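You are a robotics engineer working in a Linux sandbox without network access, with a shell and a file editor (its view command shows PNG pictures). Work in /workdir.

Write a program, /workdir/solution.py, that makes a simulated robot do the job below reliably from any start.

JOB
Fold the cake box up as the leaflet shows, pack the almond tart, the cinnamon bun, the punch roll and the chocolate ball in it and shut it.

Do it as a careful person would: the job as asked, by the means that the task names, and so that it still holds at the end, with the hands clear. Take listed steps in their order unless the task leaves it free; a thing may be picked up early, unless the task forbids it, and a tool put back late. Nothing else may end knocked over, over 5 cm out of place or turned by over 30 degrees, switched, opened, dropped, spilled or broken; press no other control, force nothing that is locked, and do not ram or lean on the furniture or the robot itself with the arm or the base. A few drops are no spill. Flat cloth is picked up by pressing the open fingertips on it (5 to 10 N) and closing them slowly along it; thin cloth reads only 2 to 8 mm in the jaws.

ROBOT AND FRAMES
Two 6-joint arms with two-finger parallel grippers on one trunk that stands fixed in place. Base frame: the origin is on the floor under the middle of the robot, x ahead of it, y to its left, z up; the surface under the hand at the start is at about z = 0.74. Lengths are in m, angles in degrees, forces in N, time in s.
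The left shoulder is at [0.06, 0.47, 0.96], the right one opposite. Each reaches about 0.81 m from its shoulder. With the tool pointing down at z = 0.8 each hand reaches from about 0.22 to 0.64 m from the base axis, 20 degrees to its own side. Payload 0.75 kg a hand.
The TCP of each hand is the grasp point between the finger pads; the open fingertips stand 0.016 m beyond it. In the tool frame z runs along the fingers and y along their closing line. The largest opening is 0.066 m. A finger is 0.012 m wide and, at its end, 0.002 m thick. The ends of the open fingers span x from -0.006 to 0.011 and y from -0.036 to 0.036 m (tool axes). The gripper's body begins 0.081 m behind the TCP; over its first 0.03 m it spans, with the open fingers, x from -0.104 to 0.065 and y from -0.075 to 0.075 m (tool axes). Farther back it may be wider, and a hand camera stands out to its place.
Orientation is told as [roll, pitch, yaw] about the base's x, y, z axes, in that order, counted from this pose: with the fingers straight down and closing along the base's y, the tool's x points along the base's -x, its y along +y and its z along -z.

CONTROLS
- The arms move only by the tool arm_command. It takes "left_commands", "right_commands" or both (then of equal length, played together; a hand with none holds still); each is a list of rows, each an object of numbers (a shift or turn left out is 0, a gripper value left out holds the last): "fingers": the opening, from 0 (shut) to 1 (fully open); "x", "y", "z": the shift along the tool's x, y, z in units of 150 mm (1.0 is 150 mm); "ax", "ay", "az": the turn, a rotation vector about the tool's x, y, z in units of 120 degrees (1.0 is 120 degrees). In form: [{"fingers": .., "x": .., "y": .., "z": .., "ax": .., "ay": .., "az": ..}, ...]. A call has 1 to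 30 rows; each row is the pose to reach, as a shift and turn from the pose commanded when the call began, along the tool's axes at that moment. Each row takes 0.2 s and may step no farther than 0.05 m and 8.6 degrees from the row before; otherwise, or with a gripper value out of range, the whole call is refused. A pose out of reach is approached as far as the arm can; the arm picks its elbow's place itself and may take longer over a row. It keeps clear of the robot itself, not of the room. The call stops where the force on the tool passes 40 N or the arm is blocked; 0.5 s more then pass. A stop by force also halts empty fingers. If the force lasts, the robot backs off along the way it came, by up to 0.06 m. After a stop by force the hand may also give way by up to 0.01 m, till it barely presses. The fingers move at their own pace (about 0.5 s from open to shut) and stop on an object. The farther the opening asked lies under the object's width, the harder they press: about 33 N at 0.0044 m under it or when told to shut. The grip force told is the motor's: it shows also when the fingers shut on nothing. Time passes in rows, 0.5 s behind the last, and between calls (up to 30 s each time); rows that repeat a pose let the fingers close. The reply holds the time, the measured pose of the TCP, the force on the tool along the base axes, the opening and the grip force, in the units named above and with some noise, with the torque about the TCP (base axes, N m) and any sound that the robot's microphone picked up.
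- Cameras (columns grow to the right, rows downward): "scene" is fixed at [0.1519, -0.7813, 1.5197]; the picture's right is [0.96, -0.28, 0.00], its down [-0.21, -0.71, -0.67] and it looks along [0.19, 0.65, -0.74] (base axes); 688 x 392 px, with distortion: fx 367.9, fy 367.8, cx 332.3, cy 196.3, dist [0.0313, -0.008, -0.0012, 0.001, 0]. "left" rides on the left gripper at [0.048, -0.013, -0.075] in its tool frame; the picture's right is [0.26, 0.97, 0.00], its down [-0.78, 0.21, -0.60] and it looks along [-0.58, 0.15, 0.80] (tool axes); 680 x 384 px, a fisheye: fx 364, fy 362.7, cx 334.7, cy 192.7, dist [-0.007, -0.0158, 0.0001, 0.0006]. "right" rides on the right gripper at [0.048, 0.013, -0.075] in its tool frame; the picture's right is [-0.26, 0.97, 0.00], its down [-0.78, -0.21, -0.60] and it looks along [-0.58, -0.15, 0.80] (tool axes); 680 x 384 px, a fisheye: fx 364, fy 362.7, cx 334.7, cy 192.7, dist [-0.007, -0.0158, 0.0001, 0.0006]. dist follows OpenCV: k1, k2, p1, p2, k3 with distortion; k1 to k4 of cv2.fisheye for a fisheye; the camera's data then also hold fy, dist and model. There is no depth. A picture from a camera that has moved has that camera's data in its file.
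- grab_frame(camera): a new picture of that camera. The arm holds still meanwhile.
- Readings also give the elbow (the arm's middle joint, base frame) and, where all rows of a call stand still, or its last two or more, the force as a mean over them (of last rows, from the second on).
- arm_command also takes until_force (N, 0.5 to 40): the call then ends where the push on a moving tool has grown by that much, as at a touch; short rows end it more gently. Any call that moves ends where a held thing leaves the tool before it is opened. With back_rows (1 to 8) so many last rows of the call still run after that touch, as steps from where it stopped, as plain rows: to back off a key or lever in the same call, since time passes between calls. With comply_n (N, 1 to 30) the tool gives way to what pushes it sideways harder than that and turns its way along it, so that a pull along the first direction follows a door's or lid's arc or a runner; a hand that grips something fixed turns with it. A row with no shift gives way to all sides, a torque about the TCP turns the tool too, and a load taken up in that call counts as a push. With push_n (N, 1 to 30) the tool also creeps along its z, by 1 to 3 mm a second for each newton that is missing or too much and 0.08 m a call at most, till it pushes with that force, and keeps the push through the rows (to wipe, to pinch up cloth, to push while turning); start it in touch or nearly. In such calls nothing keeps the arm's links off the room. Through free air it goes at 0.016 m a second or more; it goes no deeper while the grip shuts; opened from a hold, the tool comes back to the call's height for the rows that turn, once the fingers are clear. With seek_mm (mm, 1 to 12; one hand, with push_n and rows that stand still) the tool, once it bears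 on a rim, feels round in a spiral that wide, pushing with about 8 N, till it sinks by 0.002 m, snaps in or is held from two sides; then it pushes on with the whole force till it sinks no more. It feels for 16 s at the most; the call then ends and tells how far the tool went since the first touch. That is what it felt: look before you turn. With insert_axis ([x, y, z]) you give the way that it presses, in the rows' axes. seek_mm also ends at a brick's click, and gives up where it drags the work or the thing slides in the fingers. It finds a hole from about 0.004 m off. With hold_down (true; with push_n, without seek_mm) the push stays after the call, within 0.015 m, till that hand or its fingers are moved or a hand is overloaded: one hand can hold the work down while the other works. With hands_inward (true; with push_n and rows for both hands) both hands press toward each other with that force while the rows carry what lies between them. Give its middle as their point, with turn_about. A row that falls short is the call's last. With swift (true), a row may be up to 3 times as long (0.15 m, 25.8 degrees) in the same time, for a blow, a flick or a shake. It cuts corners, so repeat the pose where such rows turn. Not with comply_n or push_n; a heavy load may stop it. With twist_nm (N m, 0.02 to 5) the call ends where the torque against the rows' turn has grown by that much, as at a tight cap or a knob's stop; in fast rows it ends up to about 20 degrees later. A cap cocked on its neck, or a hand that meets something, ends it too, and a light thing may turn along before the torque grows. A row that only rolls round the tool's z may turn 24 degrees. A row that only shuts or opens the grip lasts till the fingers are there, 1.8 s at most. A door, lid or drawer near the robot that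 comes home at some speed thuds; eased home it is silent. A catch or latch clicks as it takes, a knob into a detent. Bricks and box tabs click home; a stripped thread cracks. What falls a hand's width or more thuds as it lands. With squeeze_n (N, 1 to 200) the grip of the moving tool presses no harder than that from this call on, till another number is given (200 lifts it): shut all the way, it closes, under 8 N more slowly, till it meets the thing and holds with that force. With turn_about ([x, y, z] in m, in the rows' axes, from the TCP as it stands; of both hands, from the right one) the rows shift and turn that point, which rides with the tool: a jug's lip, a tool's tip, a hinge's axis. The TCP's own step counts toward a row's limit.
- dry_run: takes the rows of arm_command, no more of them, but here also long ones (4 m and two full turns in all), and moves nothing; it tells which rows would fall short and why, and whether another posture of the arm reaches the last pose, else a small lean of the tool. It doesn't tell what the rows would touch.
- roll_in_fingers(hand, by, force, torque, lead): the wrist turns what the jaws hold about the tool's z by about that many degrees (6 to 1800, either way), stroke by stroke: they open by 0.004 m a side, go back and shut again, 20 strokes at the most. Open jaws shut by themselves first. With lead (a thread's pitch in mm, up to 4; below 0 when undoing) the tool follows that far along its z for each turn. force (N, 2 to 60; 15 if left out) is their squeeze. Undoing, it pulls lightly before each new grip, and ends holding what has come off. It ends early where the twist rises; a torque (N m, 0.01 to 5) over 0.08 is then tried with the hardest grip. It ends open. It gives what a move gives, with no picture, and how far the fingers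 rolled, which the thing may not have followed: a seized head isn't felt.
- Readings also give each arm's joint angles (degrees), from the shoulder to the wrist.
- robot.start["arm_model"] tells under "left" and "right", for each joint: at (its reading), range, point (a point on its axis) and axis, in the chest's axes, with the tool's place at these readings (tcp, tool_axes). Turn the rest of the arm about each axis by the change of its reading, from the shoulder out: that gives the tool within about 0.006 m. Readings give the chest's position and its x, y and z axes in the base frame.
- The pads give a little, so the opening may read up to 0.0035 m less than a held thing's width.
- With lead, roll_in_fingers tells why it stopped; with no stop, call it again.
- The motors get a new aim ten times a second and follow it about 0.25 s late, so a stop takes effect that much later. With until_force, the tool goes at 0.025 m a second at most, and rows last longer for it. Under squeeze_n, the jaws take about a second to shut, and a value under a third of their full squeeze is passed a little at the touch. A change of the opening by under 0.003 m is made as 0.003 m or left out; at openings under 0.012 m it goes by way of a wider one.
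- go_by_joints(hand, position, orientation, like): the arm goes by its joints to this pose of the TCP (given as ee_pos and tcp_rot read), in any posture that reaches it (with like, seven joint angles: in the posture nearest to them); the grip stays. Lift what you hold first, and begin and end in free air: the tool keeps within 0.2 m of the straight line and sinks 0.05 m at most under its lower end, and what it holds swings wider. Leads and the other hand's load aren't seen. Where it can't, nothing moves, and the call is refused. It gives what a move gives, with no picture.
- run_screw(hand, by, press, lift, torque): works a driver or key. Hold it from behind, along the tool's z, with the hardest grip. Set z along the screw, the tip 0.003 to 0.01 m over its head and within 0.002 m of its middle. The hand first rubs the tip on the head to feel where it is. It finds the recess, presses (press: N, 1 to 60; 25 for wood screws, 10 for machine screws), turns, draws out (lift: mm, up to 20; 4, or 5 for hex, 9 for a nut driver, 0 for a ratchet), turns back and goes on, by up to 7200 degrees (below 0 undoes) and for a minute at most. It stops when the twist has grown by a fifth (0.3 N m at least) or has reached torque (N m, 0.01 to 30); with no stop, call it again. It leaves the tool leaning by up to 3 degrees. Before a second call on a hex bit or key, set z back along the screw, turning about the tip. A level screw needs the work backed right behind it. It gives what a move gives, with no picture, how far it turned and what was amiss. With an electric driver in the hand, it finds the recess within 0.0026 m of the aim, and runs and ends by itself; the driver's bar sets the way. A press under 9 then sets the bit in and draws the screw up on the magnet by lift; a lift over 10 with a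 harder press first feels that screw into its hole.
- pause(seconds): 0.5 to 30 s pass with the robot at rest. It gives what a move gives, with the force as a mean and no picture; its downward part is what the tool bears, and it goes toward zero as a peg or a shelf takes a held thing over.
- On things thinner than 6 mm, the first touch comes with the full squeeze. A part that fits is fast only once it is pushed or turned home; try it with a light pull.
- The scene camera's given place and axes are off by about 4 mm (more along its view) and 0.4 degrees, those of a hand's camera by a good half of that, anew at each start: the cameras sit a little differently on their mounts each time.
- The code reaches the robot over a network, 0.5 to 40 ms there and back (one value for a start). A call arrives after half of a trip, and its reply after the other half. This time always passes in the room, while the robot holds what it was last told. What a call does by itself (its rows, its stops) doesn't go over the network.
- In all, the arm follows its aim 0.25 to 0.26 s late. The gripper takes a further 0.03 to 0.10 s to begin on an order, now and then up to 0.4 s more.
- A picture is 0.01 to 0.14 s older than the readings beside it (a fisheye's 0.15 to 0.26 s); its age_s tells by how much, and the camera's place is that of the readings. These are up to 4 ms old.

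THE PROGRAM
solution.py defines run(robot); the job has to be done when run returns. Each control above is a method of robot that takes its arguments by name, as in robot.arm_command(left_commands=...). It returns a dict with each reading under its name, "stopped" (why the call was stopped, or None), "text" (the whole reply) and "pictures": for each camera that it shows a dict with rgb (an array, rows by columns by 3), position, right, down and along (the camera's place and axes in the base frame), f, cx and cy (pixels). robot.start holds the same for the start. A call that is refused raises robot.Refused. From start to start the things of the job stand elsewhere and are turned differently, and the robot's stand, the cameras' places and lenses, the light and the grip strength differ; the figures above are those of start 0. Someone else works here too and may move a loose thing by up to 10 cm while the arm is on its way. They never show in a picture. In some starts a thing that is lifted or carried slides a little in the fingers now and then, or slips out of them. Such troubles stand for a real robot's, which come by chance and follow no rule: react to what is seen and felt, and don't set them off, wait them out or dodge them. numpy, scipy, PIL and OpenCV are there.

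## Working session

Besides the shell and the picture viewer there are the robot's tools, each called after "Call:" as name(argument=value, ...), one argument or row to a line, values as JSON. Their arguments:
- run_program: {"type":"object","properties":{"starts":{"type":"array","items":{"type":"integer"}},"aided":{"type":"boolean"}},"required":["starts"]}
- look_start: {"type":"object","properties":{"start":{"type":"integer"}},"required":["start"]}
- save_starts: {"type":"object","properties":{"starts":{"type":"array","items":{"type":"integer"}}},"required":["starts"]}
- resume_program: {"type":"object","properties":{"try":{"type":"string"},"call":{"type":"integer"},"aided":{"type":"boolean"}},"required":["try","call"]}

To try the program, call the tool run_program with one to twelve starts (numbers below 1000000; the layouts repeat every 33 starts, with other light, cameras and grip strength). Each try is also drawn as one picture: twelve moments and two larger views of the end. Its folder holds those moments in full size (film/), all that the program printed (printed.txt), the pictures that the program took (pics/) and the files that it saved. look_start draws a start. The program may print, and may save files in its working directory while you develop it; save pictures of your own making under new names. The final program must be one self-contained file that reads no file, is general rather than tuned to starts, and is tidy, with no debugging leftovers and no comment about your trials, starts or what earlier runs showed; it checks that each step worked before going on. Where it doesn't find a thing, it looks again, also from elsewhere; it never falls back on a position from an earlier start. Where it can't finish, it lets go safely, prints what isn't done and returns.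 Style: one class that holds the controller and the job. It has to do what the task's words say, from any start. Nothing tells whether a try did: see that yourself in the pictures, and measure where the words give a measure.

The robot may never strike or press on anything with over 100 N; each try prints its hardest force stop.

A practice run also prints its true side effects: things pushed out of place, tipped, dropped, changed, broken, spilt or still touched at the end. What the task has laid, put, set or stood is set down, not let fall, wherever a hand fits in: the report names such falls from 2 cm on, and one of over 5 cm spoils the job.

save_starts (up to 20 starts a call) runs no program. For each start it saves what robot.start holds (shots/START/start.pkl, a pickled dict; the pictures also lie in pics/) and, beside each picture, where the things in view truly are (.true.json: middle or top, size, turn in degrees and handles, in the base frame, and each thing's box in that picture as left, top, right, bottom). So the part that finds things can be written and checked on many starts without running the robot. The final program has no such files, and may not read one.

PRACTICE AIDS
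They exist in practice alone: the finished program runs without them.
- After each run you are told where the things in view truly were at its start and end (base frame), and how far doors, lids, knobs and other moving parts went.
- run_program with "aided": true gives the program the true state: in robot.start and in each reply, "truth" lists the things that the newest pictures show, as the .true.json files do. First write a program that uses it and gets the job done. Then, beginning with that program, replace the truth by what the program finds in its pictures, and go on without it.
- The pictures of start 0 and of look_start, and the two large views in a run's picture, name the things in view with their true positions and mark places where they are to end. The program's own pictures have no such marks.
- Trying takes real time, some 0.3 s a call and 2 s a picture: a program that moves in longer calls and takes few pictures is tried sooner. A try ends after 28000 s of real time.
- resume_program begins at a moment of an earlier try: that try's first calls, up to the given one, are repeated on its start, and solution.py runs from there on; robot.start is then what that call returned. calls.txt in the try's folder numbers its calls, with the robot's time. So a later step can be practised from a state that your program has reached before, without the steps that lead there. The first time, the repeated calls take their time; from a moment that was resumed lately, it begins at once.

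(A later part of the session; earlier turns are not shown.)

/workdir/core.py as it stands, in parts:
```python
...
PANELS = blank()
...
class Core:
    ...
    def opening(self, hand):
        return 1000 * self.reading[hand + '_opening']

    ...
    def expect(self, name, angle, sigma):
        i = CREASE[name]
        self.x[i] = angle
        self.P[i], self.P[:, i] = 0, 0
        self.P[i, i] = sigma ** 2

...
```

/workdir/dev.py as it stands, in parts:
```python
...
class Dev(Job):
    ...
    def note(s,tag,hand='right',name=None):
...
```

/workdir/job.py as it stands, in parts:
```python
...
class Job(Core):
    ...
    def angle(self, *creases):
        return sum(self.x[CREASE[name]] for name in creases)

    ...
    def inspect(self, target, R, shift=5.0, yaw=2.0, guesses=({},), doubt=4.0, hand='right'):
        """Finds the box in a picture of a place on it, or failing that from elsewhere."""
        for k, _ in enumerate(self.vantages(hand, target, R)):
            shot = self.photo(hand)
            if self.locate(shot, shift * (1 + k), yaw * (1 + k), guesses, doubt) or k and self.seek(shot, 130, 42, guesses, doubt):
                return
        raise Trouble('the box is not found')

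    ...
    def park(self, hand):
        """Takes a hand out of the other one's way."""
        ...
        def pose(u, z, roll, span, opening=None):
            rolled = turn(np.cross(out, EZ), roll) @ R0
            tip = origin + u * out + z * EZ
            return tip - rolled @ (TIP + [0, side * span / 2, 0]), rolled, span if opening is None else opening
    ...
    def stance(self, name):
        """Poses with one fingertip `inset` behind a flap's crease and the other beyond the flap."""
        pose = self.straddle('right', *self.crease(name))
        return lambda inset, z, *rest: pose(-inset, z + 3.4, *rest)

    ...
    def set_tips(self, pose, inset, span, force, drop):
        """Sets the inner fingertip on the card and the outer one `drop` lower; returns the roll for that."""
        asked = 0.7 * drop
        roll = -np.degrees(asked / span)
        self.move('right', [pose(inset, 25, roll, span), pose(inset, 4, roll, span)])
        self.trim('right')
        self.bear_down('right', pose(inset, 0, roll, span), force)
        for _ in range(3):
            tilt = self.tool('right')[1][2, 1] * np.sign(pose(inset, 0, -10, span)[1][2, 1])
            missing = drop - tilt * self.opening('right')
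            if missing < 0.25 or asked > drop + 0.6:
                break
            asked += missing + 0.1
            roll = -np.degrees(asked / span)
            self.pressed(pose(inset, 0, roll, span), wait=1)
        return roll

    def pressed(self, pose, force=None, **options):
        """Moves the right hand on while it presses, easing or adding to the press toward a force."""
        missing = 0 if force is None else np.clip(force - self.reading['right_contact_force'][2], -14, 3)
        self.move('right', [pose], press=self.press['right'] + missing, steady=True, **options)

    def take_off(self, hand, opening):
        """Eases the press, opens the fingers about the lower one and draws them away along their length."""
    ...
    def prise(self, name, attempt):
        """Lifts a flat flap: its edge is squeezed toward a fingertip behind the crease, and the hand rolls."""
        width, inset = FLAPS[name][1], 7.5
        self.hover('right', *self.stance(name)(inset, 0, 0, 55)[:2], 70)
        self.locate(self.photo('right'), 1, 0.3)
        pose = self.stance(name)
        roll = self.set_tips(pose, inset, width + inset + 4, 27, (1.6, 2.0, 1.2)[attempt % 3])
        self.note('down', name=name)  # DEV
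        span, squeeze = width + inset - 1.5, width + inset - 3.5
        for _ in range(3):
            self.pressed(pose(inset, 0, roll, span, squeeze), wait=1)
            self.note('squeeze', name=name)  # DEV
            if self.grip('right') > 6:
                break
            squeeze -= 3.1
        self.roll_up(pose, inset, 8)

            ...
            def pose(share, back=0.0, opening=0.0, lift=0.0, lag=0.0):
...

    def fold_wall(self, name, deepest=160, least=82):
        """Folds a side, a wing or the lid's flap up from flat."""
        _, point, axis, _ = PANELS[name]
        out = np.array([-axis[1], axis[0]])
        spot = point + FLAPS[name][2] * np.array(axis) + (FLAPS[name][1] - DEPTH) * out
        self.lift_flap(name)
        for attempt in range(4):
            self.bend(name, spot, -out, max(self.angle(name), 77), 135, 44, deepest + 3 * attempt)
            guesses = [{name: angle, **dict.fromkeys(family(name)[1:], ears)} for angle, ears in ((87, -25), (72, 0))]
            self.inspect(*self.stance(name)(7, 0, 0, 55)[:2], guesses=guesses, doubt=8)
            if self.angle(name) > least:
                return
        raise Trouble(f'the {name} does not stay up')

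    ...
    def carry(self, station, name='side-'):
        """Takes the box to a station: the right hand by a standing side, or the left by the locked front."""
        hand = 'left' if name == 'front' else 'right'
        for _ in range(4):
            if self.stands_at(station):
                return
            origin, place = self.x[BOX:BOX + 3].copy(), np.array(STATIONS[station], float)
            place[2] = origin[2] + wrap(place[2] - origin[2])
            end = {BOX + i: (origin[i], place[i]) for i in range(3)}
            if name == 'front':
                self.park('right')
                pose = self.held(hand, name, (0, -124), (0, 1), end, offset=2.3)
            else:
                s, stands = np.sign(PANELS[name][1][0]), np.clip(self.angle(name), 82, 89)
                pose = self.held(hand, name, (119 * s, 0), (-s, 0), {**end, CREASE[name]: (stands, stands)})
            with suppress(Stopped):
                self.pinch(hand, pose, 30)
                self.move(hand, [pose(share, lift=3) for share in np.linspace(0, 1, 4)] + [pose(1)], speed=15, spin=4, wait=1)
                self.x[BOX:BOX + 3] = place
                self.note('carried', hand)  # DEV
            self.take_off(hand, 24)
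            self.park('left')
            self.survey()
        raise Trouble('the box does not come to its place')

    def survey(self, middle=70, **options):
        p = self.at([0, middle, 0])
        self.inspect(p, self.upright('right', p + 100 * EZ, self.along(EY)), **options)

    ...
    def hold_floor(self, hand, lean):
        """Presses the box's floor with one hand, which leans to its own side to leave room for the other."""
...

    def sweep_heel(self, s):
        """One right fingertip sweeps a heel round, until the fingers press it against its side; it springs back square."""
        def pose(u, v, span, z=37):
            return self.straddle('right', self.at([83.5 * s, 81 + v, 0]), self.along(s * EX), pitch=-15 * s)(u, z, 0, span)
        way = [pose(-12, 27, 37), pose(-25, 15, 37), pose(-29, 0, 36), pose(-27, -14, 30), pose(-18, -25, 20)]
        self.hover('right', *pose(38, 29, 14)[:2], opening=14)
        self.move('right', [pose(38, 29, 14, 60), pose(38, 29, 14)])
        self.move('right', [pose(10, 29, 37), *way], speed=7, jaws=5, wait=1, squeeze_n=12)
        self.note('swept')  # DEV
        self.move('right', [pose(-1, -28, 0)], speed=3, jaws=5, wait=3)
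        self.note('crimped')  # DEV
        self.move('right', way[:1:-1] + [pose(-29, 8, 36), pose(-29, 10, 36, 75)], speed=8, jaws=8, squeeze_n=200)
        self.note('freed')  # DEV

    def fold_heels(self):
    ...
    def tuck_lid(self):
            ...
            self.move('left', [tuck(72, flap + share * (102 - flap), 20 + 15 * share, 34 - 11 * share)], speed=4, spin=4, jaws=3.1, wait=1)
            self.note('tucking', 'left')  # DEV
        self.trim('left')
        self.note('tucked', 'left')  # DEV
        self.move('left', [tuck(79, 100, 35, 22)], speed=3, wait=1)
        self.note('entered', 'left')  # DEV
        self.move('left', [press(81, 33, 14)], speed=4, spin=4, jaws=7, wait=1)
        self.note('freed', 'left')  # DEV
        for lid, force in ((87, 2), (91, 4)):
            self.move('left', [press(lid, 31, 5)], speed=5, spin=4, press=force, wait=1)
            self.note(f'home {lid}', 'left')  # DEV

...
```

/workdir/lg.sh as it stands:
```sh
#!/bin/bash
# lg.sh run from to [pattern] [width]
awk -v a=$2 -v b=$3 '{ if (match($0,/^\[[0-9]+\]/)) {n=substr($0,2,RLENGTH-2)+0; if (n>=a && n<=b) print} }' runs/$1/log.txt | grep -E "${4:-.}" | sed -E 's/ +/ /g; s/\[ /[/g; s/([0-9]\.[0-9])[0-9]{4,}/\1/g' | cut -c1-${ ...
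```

```bash
cd /workdir && for s in 0 4 6 9; do echo == $s; ./lg.sh 077_start$s 130 960 "\] (bent|flat)|see.*\{'(side|ear|wing).': \((7|8|9)" 400 | sed -E 's/tips.* F/F/; s/front 90 top .. inner .. //; s/box \[[^]]*\]//; s/heel. -?[0-9]+ ?//g; s/, .heel.*//; s/\} \[.*//' | cut -c1-120; done
```

```text
== 0
[244] bent: F [6. 5. 5.] |  0 side+ 134
[249] flat 18: F [1. 0. 16.] |  0 side+ 152 ear+ -25 
[257] see right 0.90  err [5.4 0.3 -0.5] {'side+': (74, 81), 'ear+': (-3, -9)
[263] bent: F [7. 5. 4.] |  0 side+ 135 ear+ -9 
[267] flat 16: F [0. -1. 18.] |  0 side+ 155 ear+ -30 
[275] see right 0.93  err [5.5 -0.6 -0.1] {'side+': (82, 82), 'ear+': (-12, -12)
[281] bent: F [7. 6. 4.] |  0 side+ 134 ear+ -12 
[287] flat 24: F [1. -0. 20.] |  0 side+ 161 ear+ -53 
[295] see right 0.97  err [5.7 -0.3 -0.3] {'side+': (85, 86), 'ear+': (-27, -27)
[379] bent: F [1. -0. 7.] |  0 side+ 84 side- 136 ear+ -27 
[385] flat 27: F [-1. 0. 18.] |  0 side+ 84 side- 155 ear+ -27 ear- -31 
[393] see right 0.94  err [5.3 0.2 -0.3] {'side-': (83, 84), 'ear-': (-14, -14)
[402] bent: F [-5. -6. -1.] |  1 side+ 83 side- 83 ear+ 158 ear- -14 
[408] see right 0.94  err [5.4 -0.6 -0.3] {'ear+': (81, 82)
[417] bent: F [8. 4. 4.] |  2 back 2 side+ 82 side- 85 ear+ 81 ear- 153 
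[423] see right 0.97  err [6.1 -0.5 -0.2] {'ear-': (79, 78)
[759] see right 0.95  err [4.3 -0.6 -0.1] {'wing+': (73, 72)
[765] bent: F [5. 1. 5.] |  0 flap 42 side+ 89 side- 90 ear+ 90 wing+ 134
[768] flat 12: F [0. 0. 12.] |  0 flap 42 side+ 89 side- 90 ear+ 90 wing+ 167
[776] see right 0.93  err [4. -0.9 -0.1] {'wing+': (85, 84)
[812] see right 0.96  err [6.5 -1.6 -0.6] {'wing-': (7, 4)
[815] see right 0.87  err [6.1 -1.5 -0.5] {'wing-': (8, 4)} 
[879] see right 0.92  err [6.3 -0.5 -0.4] {'wing-': (72, 71)
[885] bent: F [1. -2. 7.] |  0 flap 42 side+ 89 side- 90 ear- 90 wing+ 84 wing- 135
[888] flat 12: F [1. 4. 5.] |  0 flap 42 side+ 89 side- 90 ear- 90 wing+ 86 wing- 167
== 4
[272] bent: F [7. 2. 6.] |  0 side+ 134
[277] flat 19: F [4. 2. 17.] |  0 side+ 155 ear+ -30 
[285] see right 0.93  err [-2.5 2.4 0.3] {'side+': (75, 82), 'ear+': (-5, -12)
[291] bent: F [8. 4. 4.] |  0 side+ 134 ear+ -12 
[294] flat 12: F [0. 0. 17.] |  0 side+ 153 ear+ -27 
[302] see right 0.84  err [-1.9 2. 0.6] {'side+': (72, 83), 'ear+': (-3, -12)
[308] bent: F [8. 4. 3.] |  0 side+ 134 ear+ -12 
[313] flat 21: F [2. 3. 20.] |  0 side+ 159 ear+ -45 
[321] see right 0.94  err [-2.8 2.4 0.4] {'side+': (83, 84), 'ear+': (-21, -22)
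[407] bent: F [-1. -1. 8.] |  0 side+ 82 side- 136 ear+ -21 
[413] flat 27: F [-1. 1. 18.] |  0 side+ 82 side- 154 ear+ -21 ear- -28 
[430] bent: F [-4. -4. -1.] |  0 side+ 82 side- 82 ear+ 162 ear- -11 
[436] see right 0.94  err [-3. 1.6 0.5] {'side+': (83, 79), 'ear+': (82, 83)
[445] bent: F [9. 4. 4.] |  2 side+ 80 side- 82 ear+ 83 ear- 156 
[451] see right 0.94  err [-2.3 2.5 0.7] {'ear-': (81, 81)
[686] see right 1.00  err [-0.7 2.6 0.2] {'side+': (87, 90)} 
[779] see right 0.88  err [-4.8 1.6 0.4] {'wing+': (8, 14)
[782] see right 0.94  err [-3.3 1.4 0. ] {'wing+': (9, 14)} 
[834] bent: F [3. -1. 7.] |  0 flap 47 side+ 90 side- 91 ear+ 90 wing+ 135
[837] flat 12: F [-0. 1. 15.] |  0 flap 47 side+ 90 side- 91 ear+ 90 wing+ 164
[845] see right 0.91  err [-4.9 1.8 0.5] {'wing+': (84, 84)
[907] see right 0.96  err [-3.4 2.3 0.2] {'side+': (86, 90), 'wing-': (36, 36)
[928] see right 0.95  err [-3.3 2.9 0.2] {'side+': (86, 90), 'wing-': (69, 68)
[932] bent: F [0. -0. 6.] |  0 flap 46 side+ 90 side- 91 ear- 90 wing+ 84 wing- 134
[936] flat 7: F [2. 5. 4.] |  0 flap 46 side+ 90 side- 91 ear- 90 wing+ 84 wing- 168
[944] see right 0.97  err [-2.9 0.9 0.3] {'side+': (86, 90), 'wing-': (88, 87)
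== 6
[211] bent: F [8. 3. 4.] |  0 side+ 134
[214] flat 12: F [3. 1. 13.] |  0 side+ 149 ear+ -14 
[222] see right 0.97  err [-1.6 -3.2 0.2] {'side+': (81, 81), 'ear+': (-2, -3)
[227] bent: F [8. 4. 3.] |  0 side+ 134 ear+ -3 
[230] flat 12: F [2. 1. 17.] |  0 side+ 151 ear+ -18 
[238] see right 0.97  err [-2. -3.4 0.3] {'side+': (72, 82), 'ear+': (0, -6)
[244] bent: F [8. 4. 4.] |  0 side+ 134 ear+ -6 
[250] flat 24: F [5. 3. 21.] |  0 side+ 159 ear+ -45 
[258] see right 0.97  err [-1.4 -2.9 0.2] {'side+': (83, 85), 'ear+': (-21, -22)
[343] bent: F [-2. -0. 5.] |  0 side+ 83 side- 135 
[349] flat 25: F [1. 0. 16.] |  0 side+ 83 side- 152 ear- -25 
[377] bent: F [-5. -5. -2.] |  1 side+ 80 side- 83 ear+ 156 ear- -10 
[383] see right 0.93  err [-2.1 -2.9 0.2] {'side+': (81, 78), 'ear+': (80, 81)
[386] see right 0.96  err [-2.2 -4.6 0.2] {'side+': (81, 78)
[392] bent: F [8. 5. 4.] |  2 side+ 80 side- 83 ear- 153 
[725] bent: F [5. 2. 6.] |  0 flap 46 side+ 90 side- 89 ear+ 90 wing+ 134
[731] flat -3: F [1. -1. 7.] |  0 flap 46 side+ 90 side- 89 ear+ 90 wing+ 168
[739] see right 0.93  err [-6.1 -4.6 0.3] {'wing+': (72, 86)
[745] bent: F [7. 2. 3.] |  0 flap 46 side+ 90 side- 89 ear+ 90 wing+ 134
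[748] flat 12: F [2. -0. 15.] |  0 flap 46 side+ 90 side- 89 ear+ 90 wing+ 165
[756] see right 0.94  err [-6. -4.3 0.3] {'wing+': (87, 86)
[861] see right 0.91  err [-5.1 -5.1 0.4] {'wing-': (74, 73)
[867] bent: F [1. -2. 6.] |  0 flap 46 side+ 90 side- 89 ear- 90 wing+ 86 wing- 136
[870] flat 12: F [1. 2. 4.] |  0 inner 92 flap 46 side+ 90 side- 89 wing+ 86 wing- 168
[878] see right 0.96  err [-4.7 -5.9 0.2] {'wing-': (87, 87)
== 9
[210] bent: F [9. 2. 6.] |  0 side+ 134
[215] flat 21: F [4. 2. 19.] |  0 side+ 155 ear+ -31 
[223] see right 0.93  err [6.8 0.4 0. ] {'side+': (80, 82), 'ear+': (-12, -13)
[229] bent: F [11. 1. 2.] |  0 side+ 135 ear+ -13 
[234] flat 19: F [1. -0. 17.] |  0 side+ 158 ear+ -44 
[242] see right 0.94  err [7.8 0.5 0.2] {'side+': (81, 83), 'ear+': (-19, -20)
[248] bent: F [9. 1. 4.] |  0 side+ 135 ear+ -20 
[253] flat 21: F [-1. 2. 19.] |  0 side+ 162 ear+ -56 
[261] see right 0.95  err [7.3 0.2 0.2] {'side+': (84, 86), 'ear+': (-27, -28)
[349] bent: F [0. -0. 6.] |  0 side+ 84 side- 135 ear+ -28 
[355] flat 27: F [2. 2. 18.] |  0 side+ 84 side- 155 ear+ -28 ear- -29 
[363] see right 0.88  err [7. 0.1 0.3] {'side-': (83, 82), 'ear-': (-13, -12)
[370] bent: F [-5. -4. -1.] |  1 side+ 83 side- 82 ear+ 159 ear- -12 
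[376] see right 0.93  err [8.2 0.2 0.4] {'side+': (83, 80), 'ear+': (82, 82)
[385] bent: F [10. 5. 4.] |  0 side+ 83 side- 81 ear+ 82 ear- 159 
[391] see right 0.92  err [8.6 -0.4 0.3] {'ear-': (83, 83)
[739] bent: F [4. -0. 8.] |  0 flap 50 side+ 89 side- 90 ear+ 90 wing+ 135
[742] flat 12: F [-0. 1. 14.] |  0 inner 91 flap 50 side+ 89 side- 90 wing+ 168
[750] see right 0.93  err [5.1 -0.8 0.3] {'wing+': (85, 86)
[787] see right 0.96  err [5.8 -1.8 0. ] {'wing-': (8, 4)
[790] see right 0.90  err [6.4 -1.4 -0.1] {'wing-': (8, 4)} 
[852] see right 0.95  err [6. -0.9 0.2] {'side+': (86, 89), 'wing-': (69, 68)
[858] bent: F [1. -2. 10.] |  0 flap 50 side+ 89 side- 90 ear- 90 wing+ 86 wing- 136
[861] flat 12: F [2. 4. 5.] |  0 inner 91 flap 50 side+ 89 side- 90 wing+ 86 wing- 170
[869] see right 0.97  err [5.4 -1.8 0.2] {'side+': (86, 89), 'wing-': (87, 88)
[882] see right 0.95  err [5.2 -1.4 -0. ] {'side+': (86, 89)} 
[915] see right 0.92  err [4.7 -0.7 0.1] {'side+': (86, 89)} 
```

```bash
cd /workdir && python3 - <<'E'
import cv2,numpy as np
ims=[cv2.resize(cv2.imread(f),(816,460),interpolation=cv2.INTER_AREA) for f in ('runs/077_start4/fit_0302.jpg','runs/077_start6/fit_0739.jpg')]
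cv2.imwrite('v.jpg',np.hstack(ims))
E
./lg.sh 077_start4 302 302 . 300; ./lg.sh 077_start6 739 739 . 300; ./lg.sh 077_start6 238 238 . 300; ./lg.sh 077_start0 257 257 . 300
```

```text
[302] see right 0.84 box [411.5 -189.6 187. ] err [-1.9 2. 0.6] {'side+': (72, 83), 'ear+': (-3, -12), 'heel+': (0, -12)} [171.6, 177.2]
[739] see right 0.93 box [395.6 -116.4 180.3] err [-6.1 -4.6 0.3] {'wing+': (72, 86), 'heel-': (89, 92)} [227.2, 237.2]
[238] see right 0.97 box [389.9 -179.3 187.8] err [-2. -3.4 0.3] {'side+': (72, 82), 'ear+': (0, -6), 'heel+': (0, -6)} [142.0, 178.0]
[257] see right 0.90 box [410.2 -181.5 165.6] err [5.4 0.3 -0.5] {'side+': (74, 81), 'ear+': (-3, -9), 'heel+': (0, -9)} [48.8, 167.2]
```

View /workdir/v.jpg

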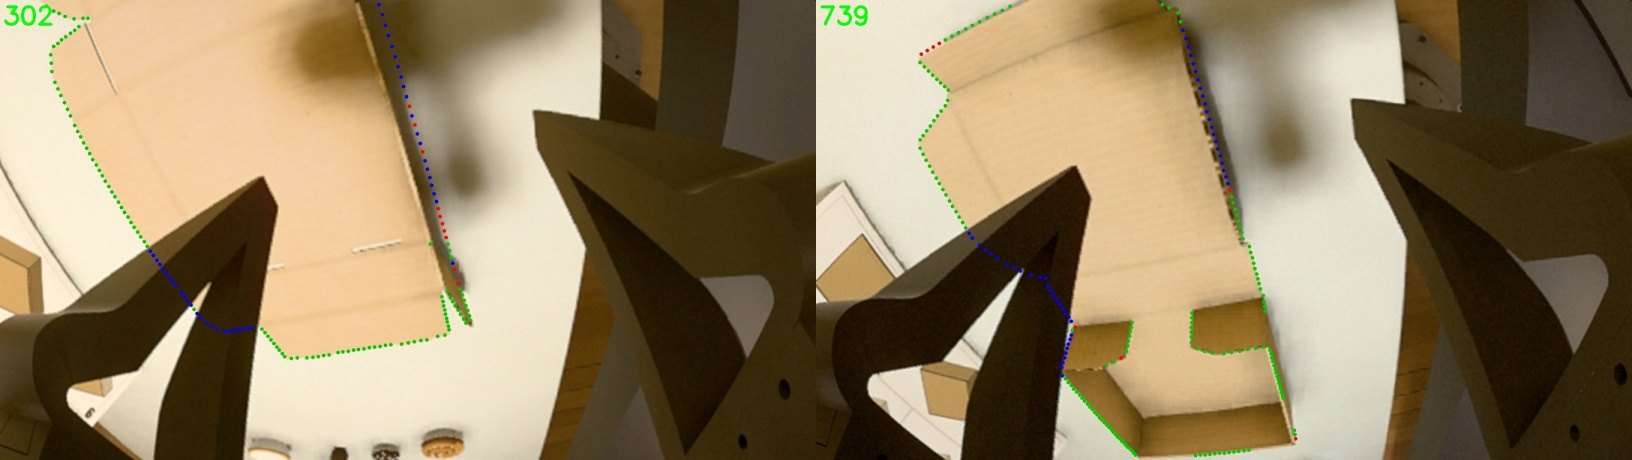

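```bash
cd /workdir && python3 - <<'E'
t=open('job.py').read()
def rep(a,b):
    global t
    assert t.count(a)==1,(t.count(a),a)
    t=t.replace(a,b)
rep('''    def fold_wall(self, name, deepest=160, least=82):''','''    def fold_wall(self, name, deepest=160):''')
rep('''            self.inspect(*self.stance(name)(7, 0, 0, 55)[:2], guesses=guesses, doubt=8)
            if self.angle(name) > least:
''','''            self.inspect(*self.stance(name)(45, 0, 0, 0)[:2], guesses=guesses, doubt=8)
            if self.angle(name) > 81 - attempt:
''')
rep('''for angle, ears in ((87, -25), (72, 0))]''','''for angle, ears in ((86, -25), (81, -8), (70, 0))]''')
rep('''            self.pressed(pose(inset, 0, roll, span), wait=1)
''','''            self.pressed(pose(inset, 0, roll, span), force, wait=1)
''')
rep("width + inset + 4, 27,","width + inset + 4, 26,")
rep('''    def sweep_heel(self, s):
        """One right fingertip sweeps a heel round, until the fingers press it against its side; it springs back square."""
''','''    def sweep_heel(self, name):
        """One right fingertip sweeps a heel round, until the fingers press it against its side; it springs back square."""
        s = np.sign(PANELS[name][1][0])

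''')
rep('''        self.note('crimped')  # DEV
''','''        self.note('crimped')  # DEV
        if 3 < self.opening('right') < 9:
            self.expect(name, 92, 2)
''')
rep('''        for _ in range(4):
            with suppress(Stopped):
                self.hold_floor('left', 35)
                for s, name in ((1, 'heel+'), (-1, 'heel-')):
                    if self.angle(name) < 83:
                        self.sweep_heel(s)
            self.take_off('right', 40)
            self.take_off('left', 66)
            self.park('left')
            angles = (90, 65, 30, -10)
            self.survey(guesses=[{'heel+': plus, 'heel-': minus} for plus in angles for minus in angles], doubt=8)
            if min(self.angle('heel+'), self.angle('heel-')) >= 83:
                return
''','''        heels = ['heel+', 'heel-']
        for _ in range(4):
            with suppress(Stopped):
                self.hold_floor('left', 35)
                for name in heels:
                    self.sweep_heel(name)
            self.take_off('right', 40)
            self.take_off('left', 66)
            self.park('left')
            self.survey()
            heels = [name for name in heels if self.angle(name) < 80]
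            if not heels:
                return
''')
rep("((87, 2), (91, 4))","((87, 2), (90, 4))")
open('job.py','w').write(t)
E
```

```text
(no output)
```

Call:
run_program(
  starts=[7,8,11,12,13,14,15,16,17,18,19,20],
  aided=true,
)

```text
start 7: the program ran to its end; ended at 1403 s after 1066 calls; force stops 0; side effects: none; picture: runs/078_start7/film.png
truly, at the start (base frame, m): cake box middle [0.391, -0.015, 0.741], turned 149.0 degrees; almond tart middle [0.518, 0.265, 0.752], turned 26.0 degrees; cake box inside top [0.39, -0.016, 0.742], turned 149.0 degrees; cinnamon bun middle [0.369, 0.231, 0.753], turned -117.0 degrees; punch roll middle [0.272, 0.158, 0.752], turned 15.0 degrees; chocolate ball middle [0.536, 0.159, 0.756], turned 51.0 degrees; cake box back wall middle [0.333, -0.113, 0.741], turned to -0.0 degrees (shut 90.0, open 0.0); cake box right back ear middle [0.239, -0.056, 0.741], turned to 0.0 degrees (shut 90.0, open 0.0); cake box right side middle [0.296, 0.041, 0.741], turned to -0.0 degrees (shut 90.0, open 0.0); cake box left back ear middle [0.427, -0.168, 0.741], turned to 0.0 degrees (shut 90.0, open 0.0); cake box left side middle [0.485, -0.071, 0.741], turned to -0.0 degrees (shut 90.0, open 0.0); cake box lid middle [0.277, -0.207, 0.741], turned to 0.0 degrees (shut 90.0, open 0.0); cake box front wall middle [0.448, 0.082, 0.741], turned to -0.0 degrees (shut 90.0, open 0.0); cake box right lid wing middle [0.189, -0.159, 0.741], turned to 0.0 degrees (shut 90.0, open 0.0); cake box left lid wing middle [0.362, -0.261, 0.741], turned to 0.0 degrees (shut 90.0, open 0.0); cake box right front ear middle [0.355, 0.138, 0.741], turned to -0.0 degrees (shut 90.0, open 0.0)
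truly, at the end (base frame, m): cake box middle [0.364, 0.015, 0.741], turned -179.0 degrees; almond tart middle [0.327, 0.045, 0.754], turned 44.0 degrees; cake box inside top [0.364, 0.014, 0.742], turned -179.0 degrees; cinnamon bun middle [0.391, -0.012, 0.755], turned -102.0 degrees; punch roll middle [0.325, -0.02, 0.755], turned -45.0 degrees; chocolate ball middle [0.398, 0.054, 0.758], turned 56.0 degrees; cake box wall top middle [0.363, 0.1, 0.793], turned to 85.2 degrees (shut 90.0, open 0.0); cake box front wall middle [0.363, 0.102, 0.767], turned to 89.5 degrees (shut 90.0, open 0.0); cake box lid flap middle [0.363, 0.094, 0.773], turned to 88.0 degrees (shut 90.0, open 0.0); cake box inner wall middle [0.363, 0.097, 0.768], turned to 93.9 degrees (shut 90.0, open 0.0); cake box right back ear middle [0.309, -0.071, 0.767], turned to 89.5 degrees (shut 90.0, open 0.0); cake box back wall middle [0.365, -0.073, 0.767], turned to 87.7 degrees (shut 90.0, open 0.0); cake box left back ear middle [0.421, -0.069, 0.767], turned to 89.6 degrees (shut 90.0, open 0.0); cake box lid middle [0.364, 0.009, 0.794], turned to 91.7 degrees (shut 90.0, open 0.0)
truly, parts that move: cake box back wall turns from 90 (shut) to 0 (open) degrees: -0 at the start, -2.2 to 90.5 on the way, 87.7 at the end; cake box right back ear turns from 90 (shut) to 0 (open) degrees: 0 at the start, -27.6 to 172 on the way, 89.5 at the end; cake box right side turns from 90 (shut) to 0 (open) degrees: -0 at the start, -0 to 153.7 on the way, 89.7 at the end; cake box left back ear turns from 90 (shut) to 0 (open) degrees: 0 at the start, -29 to 172 on the way, 89.6 at the end; cake box left side turns from 90 (shut) to 0 (open) degrees: -0 at the start, -0 to 154.4 on the way, 89.1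 at the end; cake box lid turns from 90 (shut) to 0 (open) degrees: 0 at the start, -2.1 to 91.7 on the way, 91.7 at the end; cake box front wall turns from 90 (shut) to 0 (open) degrees: -0 at the start, -0.9 to 91.3 on the way, 89.5 at the end; cake box right lid wing turns from 90 (shut) to 0 (open) degrees: 0 at the start, 0 to 166.6 on the way, 88 at the end
checkpoints 141 372 412 546 581 832 865 1029 1065 real 1542

start 8: the program ran to its end; ended at 1370 s after 1032 calls; force stops 0; side effects: none; picture: runs/078_start8/film.png
truly, at the start (base frame, m): cake box middle [0.354, -0.041, 0.741], turned 175.0 degrees; almond tart middle [0.432, 0.265, 0.752], turned -35.0 degrees; cake box inside top [0.354, -0.042, 0.742], turned 175.0 degrees; cinnamon bun middle [0.283, 0.249, 0.753], turned 138.0 degrees; punch roll middle [0.524, 0.3, 0.752], turned 160.0 degrees; chocolate ball middle [0.514, 0.186, 0.756], turned 44.0 degrees; cake box front wall middle [0.363, 0.072, 0.741], turned to -0.0 degrees (shut 90.0, open 0.0); cake box right side middle [0.244, -0.032, 0.741], turned to -0.0 degrees (shut 90.0, open 0.0); cake box left side middle [0.463, -0.049, 0.741], turned to -0.0 degrees (shut 90.0, open 0.0); cake box wall top middle [0.365, 0.101, 0.741], turned to -0.0 degrees (shut 90.0, open 0.0); cake box back wall middle [0.345, -0.153, 0.741], turned to -0.0 degrees (shut 90.0, open 0.0); cake box right front ear middle [0.254, 0.082, 0.741], turned to -0.0 degrees (shut 90.0, open 0.0); cake box left front ear middle [0.472, 0.064, 0.741], turned to -0.0 degrees (shut 90.0, open 0.0); cake box inner wall middle [0.367, 0.128, 0.741], turned to -0.0 degrees (shut 90.0, open 0.0); cake box right back ear middle [0.236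, -0.144, 0.741], turned to 0.0 degrees (shut 90.0, open 0.0); cake box left back ear middle [0.454, -0.161, 0.741], turned to 0.0 degrees (shut 90.0, open 0.0)
truly, at the end (base frame, m): cake box middle [0.36, 0.018, 0.741], turned -179.0 degrees; almond tart middle [0.325, 0.054, 0.754], turned 47.0 degrees; cake box inside top [0.36, 0.017, 0.742], turned -179.0 degrees; cinnamon bun middle [0.384, -0.007, 0.755], turned 134.0 degrees; punch roll middle [0.319, -0.017, 0.755], turned 136.0 degrees; chocolate ball middle [0.395, 0.055, 0.758], turned 51.0 degrees; cake box wall top middle [0.358, 0.103, 0.793], turned to 84.1 degrees (shut 90.0, open 0.0); cake box front wall middle [0.358, 0.105, 0.767], turned to 89.5 degrees (shut 90.0, open 0.0); cake box inner wall middle [0.358, 0.1, 0.768], turned to 95.0 degrees (shut 90.0, open 0.0); cake box lid flap middle [0.359, 0.097, 0.772], turned to 87.9 degrees (shut 90.0, open 0.0); cake box right back ear middle [0.305, -0.068, 0.767], turned to 89.5 degrees (shut 90.0, open 0.0); cake box back wall middle [0.361, -0.07, 0.767], turned to 87.7 degrees (shut 90.0, open 0.0); cake box left back ear middle [0.417, -0.066, 0.767], turned to 89.6 degrees (shut 90.0, open 0.0); cake box lid middle [0.36, 0.012, 0.793], turned to 91.9 degrees (shut 90.0, open 0.0); cake box right lid wing middle [0.279, 0.015, 0.773], turned to 88.1 degrees (shut 90.0, open 0.0); cake box right side middle [0.276, 0.017, 0.767], turned to 90.0 degrees (shut 90.0, open 0.0)
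truly, parts that move: cake box front wall turns from 90 (shut) to 0 (open) degrees: -0 at the start, -0.1 to 90.5 on the way, 89.5 at the end; cake box right side turns from 90 (shut) to 0 (open) degrees: -0 at the start, -0 to 155.5 on the way, 90 at the end; cake box left side turns from 90 (shut) to 0 (open) degrees: -0 at the start, -0 to 154.8 on the way, 89.2 at the end; cake box wall top turns from 90 (shut) to 0 (open) degrees: -0 at the start, -0 to 89.1 on the way, 84.1 at the end; cake box back wall turns from 90 (shut) to 0 (open) degrees: -0 at the start, -3 to 90.5 on the way, 87.7 at the end; cake box right front ear turns from 90 (shut) to 0 (open) degrees: -0 at the start, -32.8 to 159 on the way, 89.6 at the end; cake box left front ear turns from 90 (shut) to 0 (open) degrees: -0 at the start, -30.1 to 154.6 on the way, 89.6 at the end; cake box inner wall turns from 90 (shut) to 0 (open) degrees: -0 at the start, -0 to 128 on the way, 95 at the end
checkpoints 77 291 321 465 501 791 824 995 1031 real 1552

start 11: the program ran to its end; ended at 1471 s after 1115 calls; force stops 0; side effects: none; picture: runs/078_start11/film.png
truly, at the start (base frame, m): cake box middle [0.41, -0.125, 0.741], turned 150.0 degrees; almond tart middle [0.327, 0.252, 0.752], turned -177.0 degrees; cake box inside top [0.41, -0.126, 0.742], turned 150.0 degrees; cinnamon bun middle [0.459, 0.226, 0.753], turned 52.0 degrees; punch roll middle [0.539, 0.141, 0.752], turned -144.0 degrees; chocolate ball middle [0.449, 0.059, 0.758], turned 77.0 degrees; cake box right side middle [0.315, -0.071, 0.741], turned to 0.0 degrees (shut 90.0, open 0.0); cake box back wall middle [0.354, -0.223, 0.741], turned to -0.0 degrees (shut 90.0, open 0.0); cake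 box left side middle [0.505, -0.18, 0.741], turned to -0.0 degrees (shut 90.0, open 0.0); cake box front wall middle [0.466, -0.027, 0.741], turned to -0.0 degrees (shut 90.0, open 0.0); cake box right back ear middle [0.26, -0.169, 0.741], turned to 0.0 degrees (shut 90.0, open 0.0); cake box wall top middle [0.481, -0.002, 0.741], turned to -0.0 degrees (shut 90.0, open 0.0); cake box right front ear middle [0.372, 0.028, 0.741], turned to -0.0 degrees (shut 90.0, open 0.0); cake box left back ear middle [0.449, -0.277, 0.741], turned to 0.0 degrees (shut 90.0, open 0.0); cake box left front ear middle [0.562, -0.08, 0.741], turned to -0.0 degrees (shut 90.0, open 0.0); cake box inner wall middle [0.494, 0.022, 0.741], turned to 0.0 degrees (shut 90.0, open 0.0)
truly, at the end (base frame, m): cake box middle [0.294, 0.12, 0.741], turned -144.0 degrees; almond tart middle [0.224, 0.14, 0.754], turned -136.0 degrees; cake box inside top [0.295, 0.119, 0.742], turned -144.0 degrees; cinnamon bun middle [0.292, 0.145, 0.755], turned 60.0 degrees; punch roll middle [0.241, 0.112, 0.754], turned -145.0 degrees; chocolate ball middle [0.287, 0.19, 0.758], turned 88.0 degrees; cake box wall top middle [0.244, 0.189, 0.793], turned to 82.5 degrees (shut 90.0, open 0.0); cake box lid flap middle [0.317, 0.088, 0.953], turned to 23.8 degrees (shut 90.0, open 0.0); cake box front wall middle [0.243, 0.191, 0.767], turned to 89.5 degrees (shut 90.0, open 0.0); cake box inner wall middle [0.246, 0.186, 0.768], turned to 96.6 degrees (shut 90.0, open 0.0); cake box left side middle [0.362, 0.169, 0.767], turned to 89.1 degrees (shut 90.0, open 0.0); cake box left lid wing middle [0.398, 0.114, 0.856], turned to 87.9 degrees (shut 90.0, open 0.0); cake box lid middle [0.345, 0.05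, 0.861], turned to 57.9 degrees (shut 90.0, open 0.0); cake box left back ear middle [0.388, 0.086, 0.767], turned to 93.4 degrees (shut 90.0, open 0.0); cake box right lid wing middle [0.268, 0.019, 0.856], turned to 88.1 degrees (shut 90.0, open 0.0); cake box right side middle [0.227, 0.071, 0.767], turned to 89.8 degrees (shut 90.0, open 0.0)
truly, parts that move: cake box right side turns from 90 (shut) to 0 (open) degrees: 0 at the start, 0 to 154 on the way, 89.8 at the end; cake box back wall turns from 90 (shut) to 0 (open) degrees: -0 at the start, -3.1 to 90.5 on the way, 54 at the end; cake box left side turns from 90 (shut) to 0 (open) degrees: -0 at the start, -0 to 156 on the way, 89.1 at the end; cake box front wall turns from 90 (shut) to 0 (open) degrees: -0 at the start, -0.1 to 90.5 on the way, 89.5 at the end; cake box right back ear turns from 90 (shut) to 0 (open) degrees: 0 at the start, -28.9 to 172 on the way, 92 at the end; cake box wall top turns from 90 (shut) to 0 (open) degrees: -0 at the start, -2.8 to 89.9 on the way, 82.5 at the end; cake box right front ear turns from 90 (shut) to 0 (open) degrees: -0 at the start, -28.6 to 159.3 on the way, 89.6 at the end; cake box left back ear turns from 90 (shut) to 0 (open) degrees: 0 at the start, -36.2 to 172 on the way, 93.4 at the end
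TROUBLE in shut_box the box is not found call 1114
checkpoints 132 359 389 535 571 863 896 1058 real 1674

start 12: the program ran to its end; ended at 1476 s after 1164 calls; force stops 0; side effects: none; picture: runs/078_start12/film.png
truly, at the start (base frame, m): cake box middle [0.43, -0.204, 0.741], turned 166.0 degrees; almond tart middle [0.461, 0.078, 0.752], turned -9.0 degrees; cake box inside top [0.43, -0.205, 0.742], turned 166.0 degrees; cinnamon bun middle [0.375, 0.073, 0.753], turned 63.0 degrees; punch roll middle [0.327, 0.167, 0.752], turned -82.0 degrees; chocolate ball middle [0.531, 0.148, 0.756], turned -118.0 degrees; cake box right side middle [0.324, -0.177, 0.741], turned to -0.0 degrees (shut 90.0, open 0.0); cake box front wall middle [0.457, -0.094, 0.741], turned to -0.0 degrees (shut 90.0, open 0.0); cake box right front ear middle [0.351, -0.067, 0.741], turned to -0.0 degrees (shut 90.0, open 0.0); cake box back wall middle [0.403, -0.314, 0.741], turned to -0.0 degrees (shut 90.0, open 0.0); cake box right back ear middle [0.297, -0.287, 0.741], turned to 0.0 degrees (shut 90.0, open 0.0); cake box wall top middle [0.464, -0.066, 0.741], turned to -0.0 degrees (shut 90.0, open 0.0); cake box left side middle [0.536, -0.23, 0.741], turned to -0.0 degrees (shut 90.0, open 0.0); cake box inner wall middle [0.471, -0.039, 0.741], turned to -0.0 degrees (shut 90.0, open 0.0); cake box left front ear middle [0.563, -0.119, 0.741], turned to -0.0 degrees (shut 90.0, open 0.0); cake box left back ear middle [0.509, -0.339, 0.741], turned to 0.0 degrees (shut 90.0, open 0.0)
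truly, at the end (base frame, m): cake box middle [0.36, 0.021, 0.741], turned -179.0 degrees; almond tart middle [0.328, 0.053, 0.754], turned 45.0 degrees; cake box inside top [0.36, 0.02, 0.742], turned -179.0 degrees; cinnamon bun middle [0.385, -0.004, 0.755], turned 58.0 degrees; punch roll middle [0.323, -0.015, 0.755], turned -44.0 degrees; chocolate ball middle [0.397, 0.056, 0.758], turned -132.0 degrees; cake box wall top middle [0.359, 0.106, 0.793], turned to 84.5 degrees (shut 90.0, open 0.0); cake box front wall middle [0.359, 0.108, 0.767], turned to 89.5 degrees (shut 90.0, open 0.0); cake box lid flap middle [0.359, 0.1, 0.772], turned to 87.9 degrees (shut 90.0, open 0.0); cake box inner wall middle [0.359, 0.103, 0.768], turned to 94.6 degrees (shut 90.0, open 0.0); cake box right back ear middle [0.305, -0.064, 0.767], turned to 89.5 degrees (shut 90.0, open 0.0); cake box back wall middle [0.361, -0.067, 0.767], turned to 87.7 degrees (shut 90.0, open 0.0); cake box left back ear middle [0.417, -0.063, 0.767], turned to 89.5 degrees (shut 90.0, open 0.0); cake box lid middle [0.36, 0.016, 0.794], turned to 91.8 degrees (shut 90.0, open 0.0); cake box right lid wing middle [0.279, 0.019, 0.773], turned to 88.0 degrees (shut 90.0, open 0.0); cake box right side middle [0.276, 0.02, 0.767], turned to 89.6 degrees (shut 90.0, open 0.0)
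truly, parts that move: cake box right side turns from 90 (shut) to 0 (open) degrees: -0 at the start, -0 to 152.2 on the way, 89.6 at the end; cake box front wall turns from 90 (shut) to 0 (open) degrees: -0 at the start, -0.1 to 92.1 on the way, 89.5 at the end; cake box right front ear turns from 90 (shut) to 0 (open) degrees: -0 at the start, -23.3 to 160.2 on the way, 89.6 at the end; cake box back wall turns from 90 (shut) to 0 (open) degrees: -0 at the start, -2.7 to 90.5 on the way, 87.7 at the end; cake box right back ear turns from 90 (shut) to 0 (open) degrees: 0 at the start, -23.5 to 172 on the way, 89.5 at the end; cake box wall top turns from 90 (shut) to 0 (open) degrees: -0 at the start, -2.5 to 89.2 on the way, 84.5 at the end; cake box left side turns from 90 (shut) to 0 (open) degrees: -0 at the start, -0 to 156.7 on the way, 90.1 at the end; cake box inner wall turns from 90 (shut) to 0 (open) degrees: -0 at the start, -0 to 134 on the way, 94.6 at the end
checkpoints 203 418 448 592 628 932 965 1127 1163 real 1616

start 13: the program ran to its end; ended at 1405 s after 1055 calls; force stops 0; side effects: none; picture: runs/078_start13/film.png
truly, at the start (base frame, m): cake box middle [0.35, -0.092, 0.741], turned 177.0 degrees; almond tart middle [0.563, 0.347, 0.752], turned 108.0 degrees; cake box inside top [0.349, -0.093, 0.742], turned 177.0 degrees; cinnamon bun middle [0.436, 0.314, 0.753], turned -152.0 degrees; punch roll middle [0.34, 0.222, 0.752], turned 65.0 degrees; chocolate ball middle [0.477, 0.128, 0.756], turned -53.0 degrees; cake box front wall middle [0.355, 0.021, 0.741], turned to -0.0 degrees (shut 90.0, open 0.0); cake box wall top middle [0.356, 0.049, 0.741], turned to -0.0 degrees (shut 90.0, open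 0.0); cake box inner wall middle [0.358, 0.077, 0.741], turned to -0.0 degrees (shut 90.0, open 0.0); cake box right front ear middle [0.246, 0.027, 0.741], turned to -0.0 degrees (shut 90.0, open 0.0); cake box right side middle [0.24, -0.087, 0.741], turned to -0.0 degrees (shut 90.0, open 0.0); cake box left front ear middle [0.464, 0.016, 0.741], turned to -0.0 degrees (shut 90.0, open 0.0); cake box left side middle [0.459, -0.097, 0.741], turned to -0.0 degrees (shut 90.0, open 0.0); cake box back wall middle [0.344, -0.205, 0.741], turned to -0.0 degrees (shut 90.0, open 0.0); cake box right back ear middle [0.235, -0.199, 0.741], turned to 0.0 degrees (shut 90.0, open 0.0); cake box left back ear middle [0.453, -0.21, 0.741], turned to 0.0 degrees (shut 90.0, open 0.0)
truly, at the end (base frame, m): cake box middle [0.338, -0.013, 0.741], turned -171.0 degrees; almond tart middle [0.298, 0.004, 0.754], turned 55.0 degrees; cake box inside top [0.338, -0.015, 0.742], turned -171.0 degrees; cinnamon bun middle [0.367, -0.04, 0.755], turned -151.0 degrees; punch roll middle [0.306, -0.075, 0.754], turned 149.0 degrees; chocolate ball middle [0.368, 0.027, 0.758], turned -38.0 degrees; cake box lid flap middle [0.327, 0.054, 0.884], turned to 36.5 degrees (shut 90.0, open 0.0); cake box right back ear middle [0.295, -0.106, 0.767], turned to 89.3 degrees (shut 90.0, open 0.0); cake box back wall middle [0.352, -0.102, 0.767], turned to 84.3 degrees (shut 90.0, open 0.0); cake box wall top middle [0.324, 0.071, 0.793], turned to 86.2 degrees (shut 90.0, open 0.0); cake box lid middle [0.341, -0.036, 0.839], turned to 62.0 degrees (shut 90.0, open 0.0); cake box left back ear middle [0.406, -0.089, 0.767], turned to 89.3 degrees (shut 90.0, open 0.0); cake box front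 wall middle [0.324, 0.073, 0.767], turned to 89.5 degrees (shut 90.0, open 0.0); cake box right lid wing middle [0.259, -0.034, 0.824], turned to 87.9 degrees (shut 90.0, open 0.0); cake box inner wall middle [0.325, 0.068, 0.768], turned to 93.0 degrees (shut 90.0, open 0.0); cake box right side middle [0.255, -0.026, 0.767], turned to 89.1 degrees (shut 90.0, open 0.0)
truly, parts that move: cake box front wall turns from 90 (shut) to 0 (open) degrees: -0 at the start, -4.3 to 91.2 on the way, 89.5 at the end; cake box wall top turns from 90 (shut) to 0 (open) degrees: -0 at the start, -7.3 to 90.2 on the way, 86.2 at the end; cake box inner wall turns from 90 (shut) to 0 (open) degrees: -0 at the start, -0 to 129.3 on the way, 93 at the end; cake box right front ear turns from 90 (shut) to 0 (open) degrees: -0 at the start, -30.5 to 157.1 on the way, 89.6 at the end; cake box right side turns from 90 (shut) to 0 (open) degrees: -0 at the start, -0 to 154.9 on the way, 89.1 at the end; cake box left front ear turns from 90 (shut) to 0 (open) degrees: -0 at the start, -31.3 to 155.8 on the way, 89.6 at the end; cake box left side turns from 90 (shut) to 0 (open) degrees: -0 at the start, -0 to 155.2 on the way, 89.3 at the end; cake box back wall turns from 90 (shut) to 0 (open) degrees: -0 at the start, -2.4 to 90.5 on the way, 84.3 at the end
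TROUBLE in shut_box a place is out of reach call 1054
checkpoints 111 321 351 497 532 815 848 1007 real 1563

start 14: the program ran to its end; ended at 1443 s after 1127 calls; force stops 0; side effects: none; picture: runs/078_start14/film.png
truly, at the start (base frame, m): cake box middle [0.44, -0.296, 0.741], turned 156.0 degrees; almond tart middle [0.309, 0.177, 0.752], turned 158.0 degrees; cake box inside top [0.439, -0.297, 0.742], turned 156.0 degrees; cinnamon bun middle [0.414, 0.176, 0.753], turned 116.0 degrees; punch roll middle [0.369, 0.027, 0.752], turned -25.0 degrees; chocolate ball middle [0.484, -0.019, 0.756], turned -136.0 degrees; cake box right front ear middle [0.387, -0.147, 0.741], turned to -0.0 degrees (shut 90.0, open 0.0); cake box right side middle [0.34, -0.251, 0.741], turned to -0.0 degrees (shut 90.0, open 0.0); cake box front wall middle [0.486, -0.193, 0.741], turned to -0.0 degrees (shut 90.0, open 0.0); cake box wall top middle [0.498, -0.167, 0.741], turned to -0.0 degrees (shut 90.0, open 0.0); cake box inner wall middle [0.51, -0.142, 0.741], turned to -0.0 degrees (shut 90.0, open 0.0); cake box right back ear middle [0.294, -0.353, 0.741], turned to 0.0 degrees (shut 90.0, open 0.0); cake box back wall middle [0.393, -0.399, 0.741], turned to -0.0 degrees (shut 90.0, open 0.0); cake box left front ear middle [0.586, -0.237, 0.741], turned to -0.0 degrees (shut 90.0, open 0.0); cake box left side middle [0.539, -0.341, 0.741], turned to -0.0 degrees (shut 90.0, open 0.0); cake box right lid wing middle [0.254, -0.461, 0.741], turned to 0.0 degrees (shut 90.0, open 0.0)
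truly, at the end (base frame, m): cake box middle [0.372, -0.036, 0.741], turned -173.0 degrees; almond tart middle [0.334, -0.03, 0.754], turned -125.0 degrees; cinnamon bun middle [0.397, -0.062, 0.755], turned 117.0 degrees; punch roll middle [0.333, -0.083, 0.754], turned -36.0 degrees; chocolate ball middle [0.399, 0.001, 0.758], turned -123.0 degrees; cake box right back ear middle [0.327, -0.126, 0.767], turned to 89.4 degrees (shut 90.0, open 0.0); cake box back wall middle [0.383, -0.125, 0.767], turned to 83.0 degrees (shut 90.0, open 0.0); cake box lid middle [0.375, -0.065, 0.847], turned to 56.8 degrees (shut 90.0, open 0.0); cake box right lid wing middle [0.293, -0.058, 0.833], turned to 88.1 degrees (shut 90.0, open 0.0); cake box left back ear middle [0.438, -0.113, 0.767], turned to 89.2 degrees (shut 90.0, open 0.0); cake box lid flap middle [0.365, 0.02, 0.898], turned to 47.0 degrees (shut 90.0, open 0.0); cake box wall top middle [0.362, 0.049, 0.793], turned to 84.9 degrees (shut 90.0, open 0.0); cake box right side middle [0.289, -0.045, 0.767], turned to 90.0 degrees (shut 90.0, open 0.0); cake box left lid wing middle [0.454, -0.039, 0.833], turned to 87.1 degrees (shut 90.0, open 0.0); cake box front wall middle [0.362, 0.051, 0.767], turned to 89.5 degrees (shut 90.0, open 0.0); cake box inner wall middle [0.362, 0.046, 0.768], turned to 94.2 degrees (shut 90.0, open 0.0)
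truly, parts that move: cake box right front ear turns from 90 (shut) to 0 (open) degrees: -0 at the start, -31 to 161.3 on the way, 89.6 at the end; cake box right side turns from 90 (shut) to 0 (open) degrees: -0 at the start, -0 to 155 on the way, 90 at the end; cake box front wall turns from 90 (shut) to 0 (open) degrees: -0 at the start, -0.1 to 90.8 on the way, 89.5 at the end; cake box wall top turns from 90 (shut) to 0 (open) degrees: -0 at the start, -2.5 to 89.9 on the way, 84.9 at the end; cake box inner wall turns from 90 (shut) to 0 (open) degrees: -0 at the start, -0.1 to 128.5 on the way, 94.2 at the end; cake box right back ear turns from 90 (shut) to 0 (open) degrees: 0 at the start, -31.4 to 172 on the way, 89.4 at the end; cake box back wall turns from 90 (shut) to 0 (open) degrees: -0 at the start, -2.3 to 90.5 on the way, 83 at the end; cake box left front ear turns from 90 (shut) to 0 (open) degrees: -0 at the start, -36.7 to 157.8 on the way, 89.6 at the end
TROUBLE in shut_box a place is out of reach call 1126
checkpoints 148 378 419 563 599 882 914 1083 real 1648

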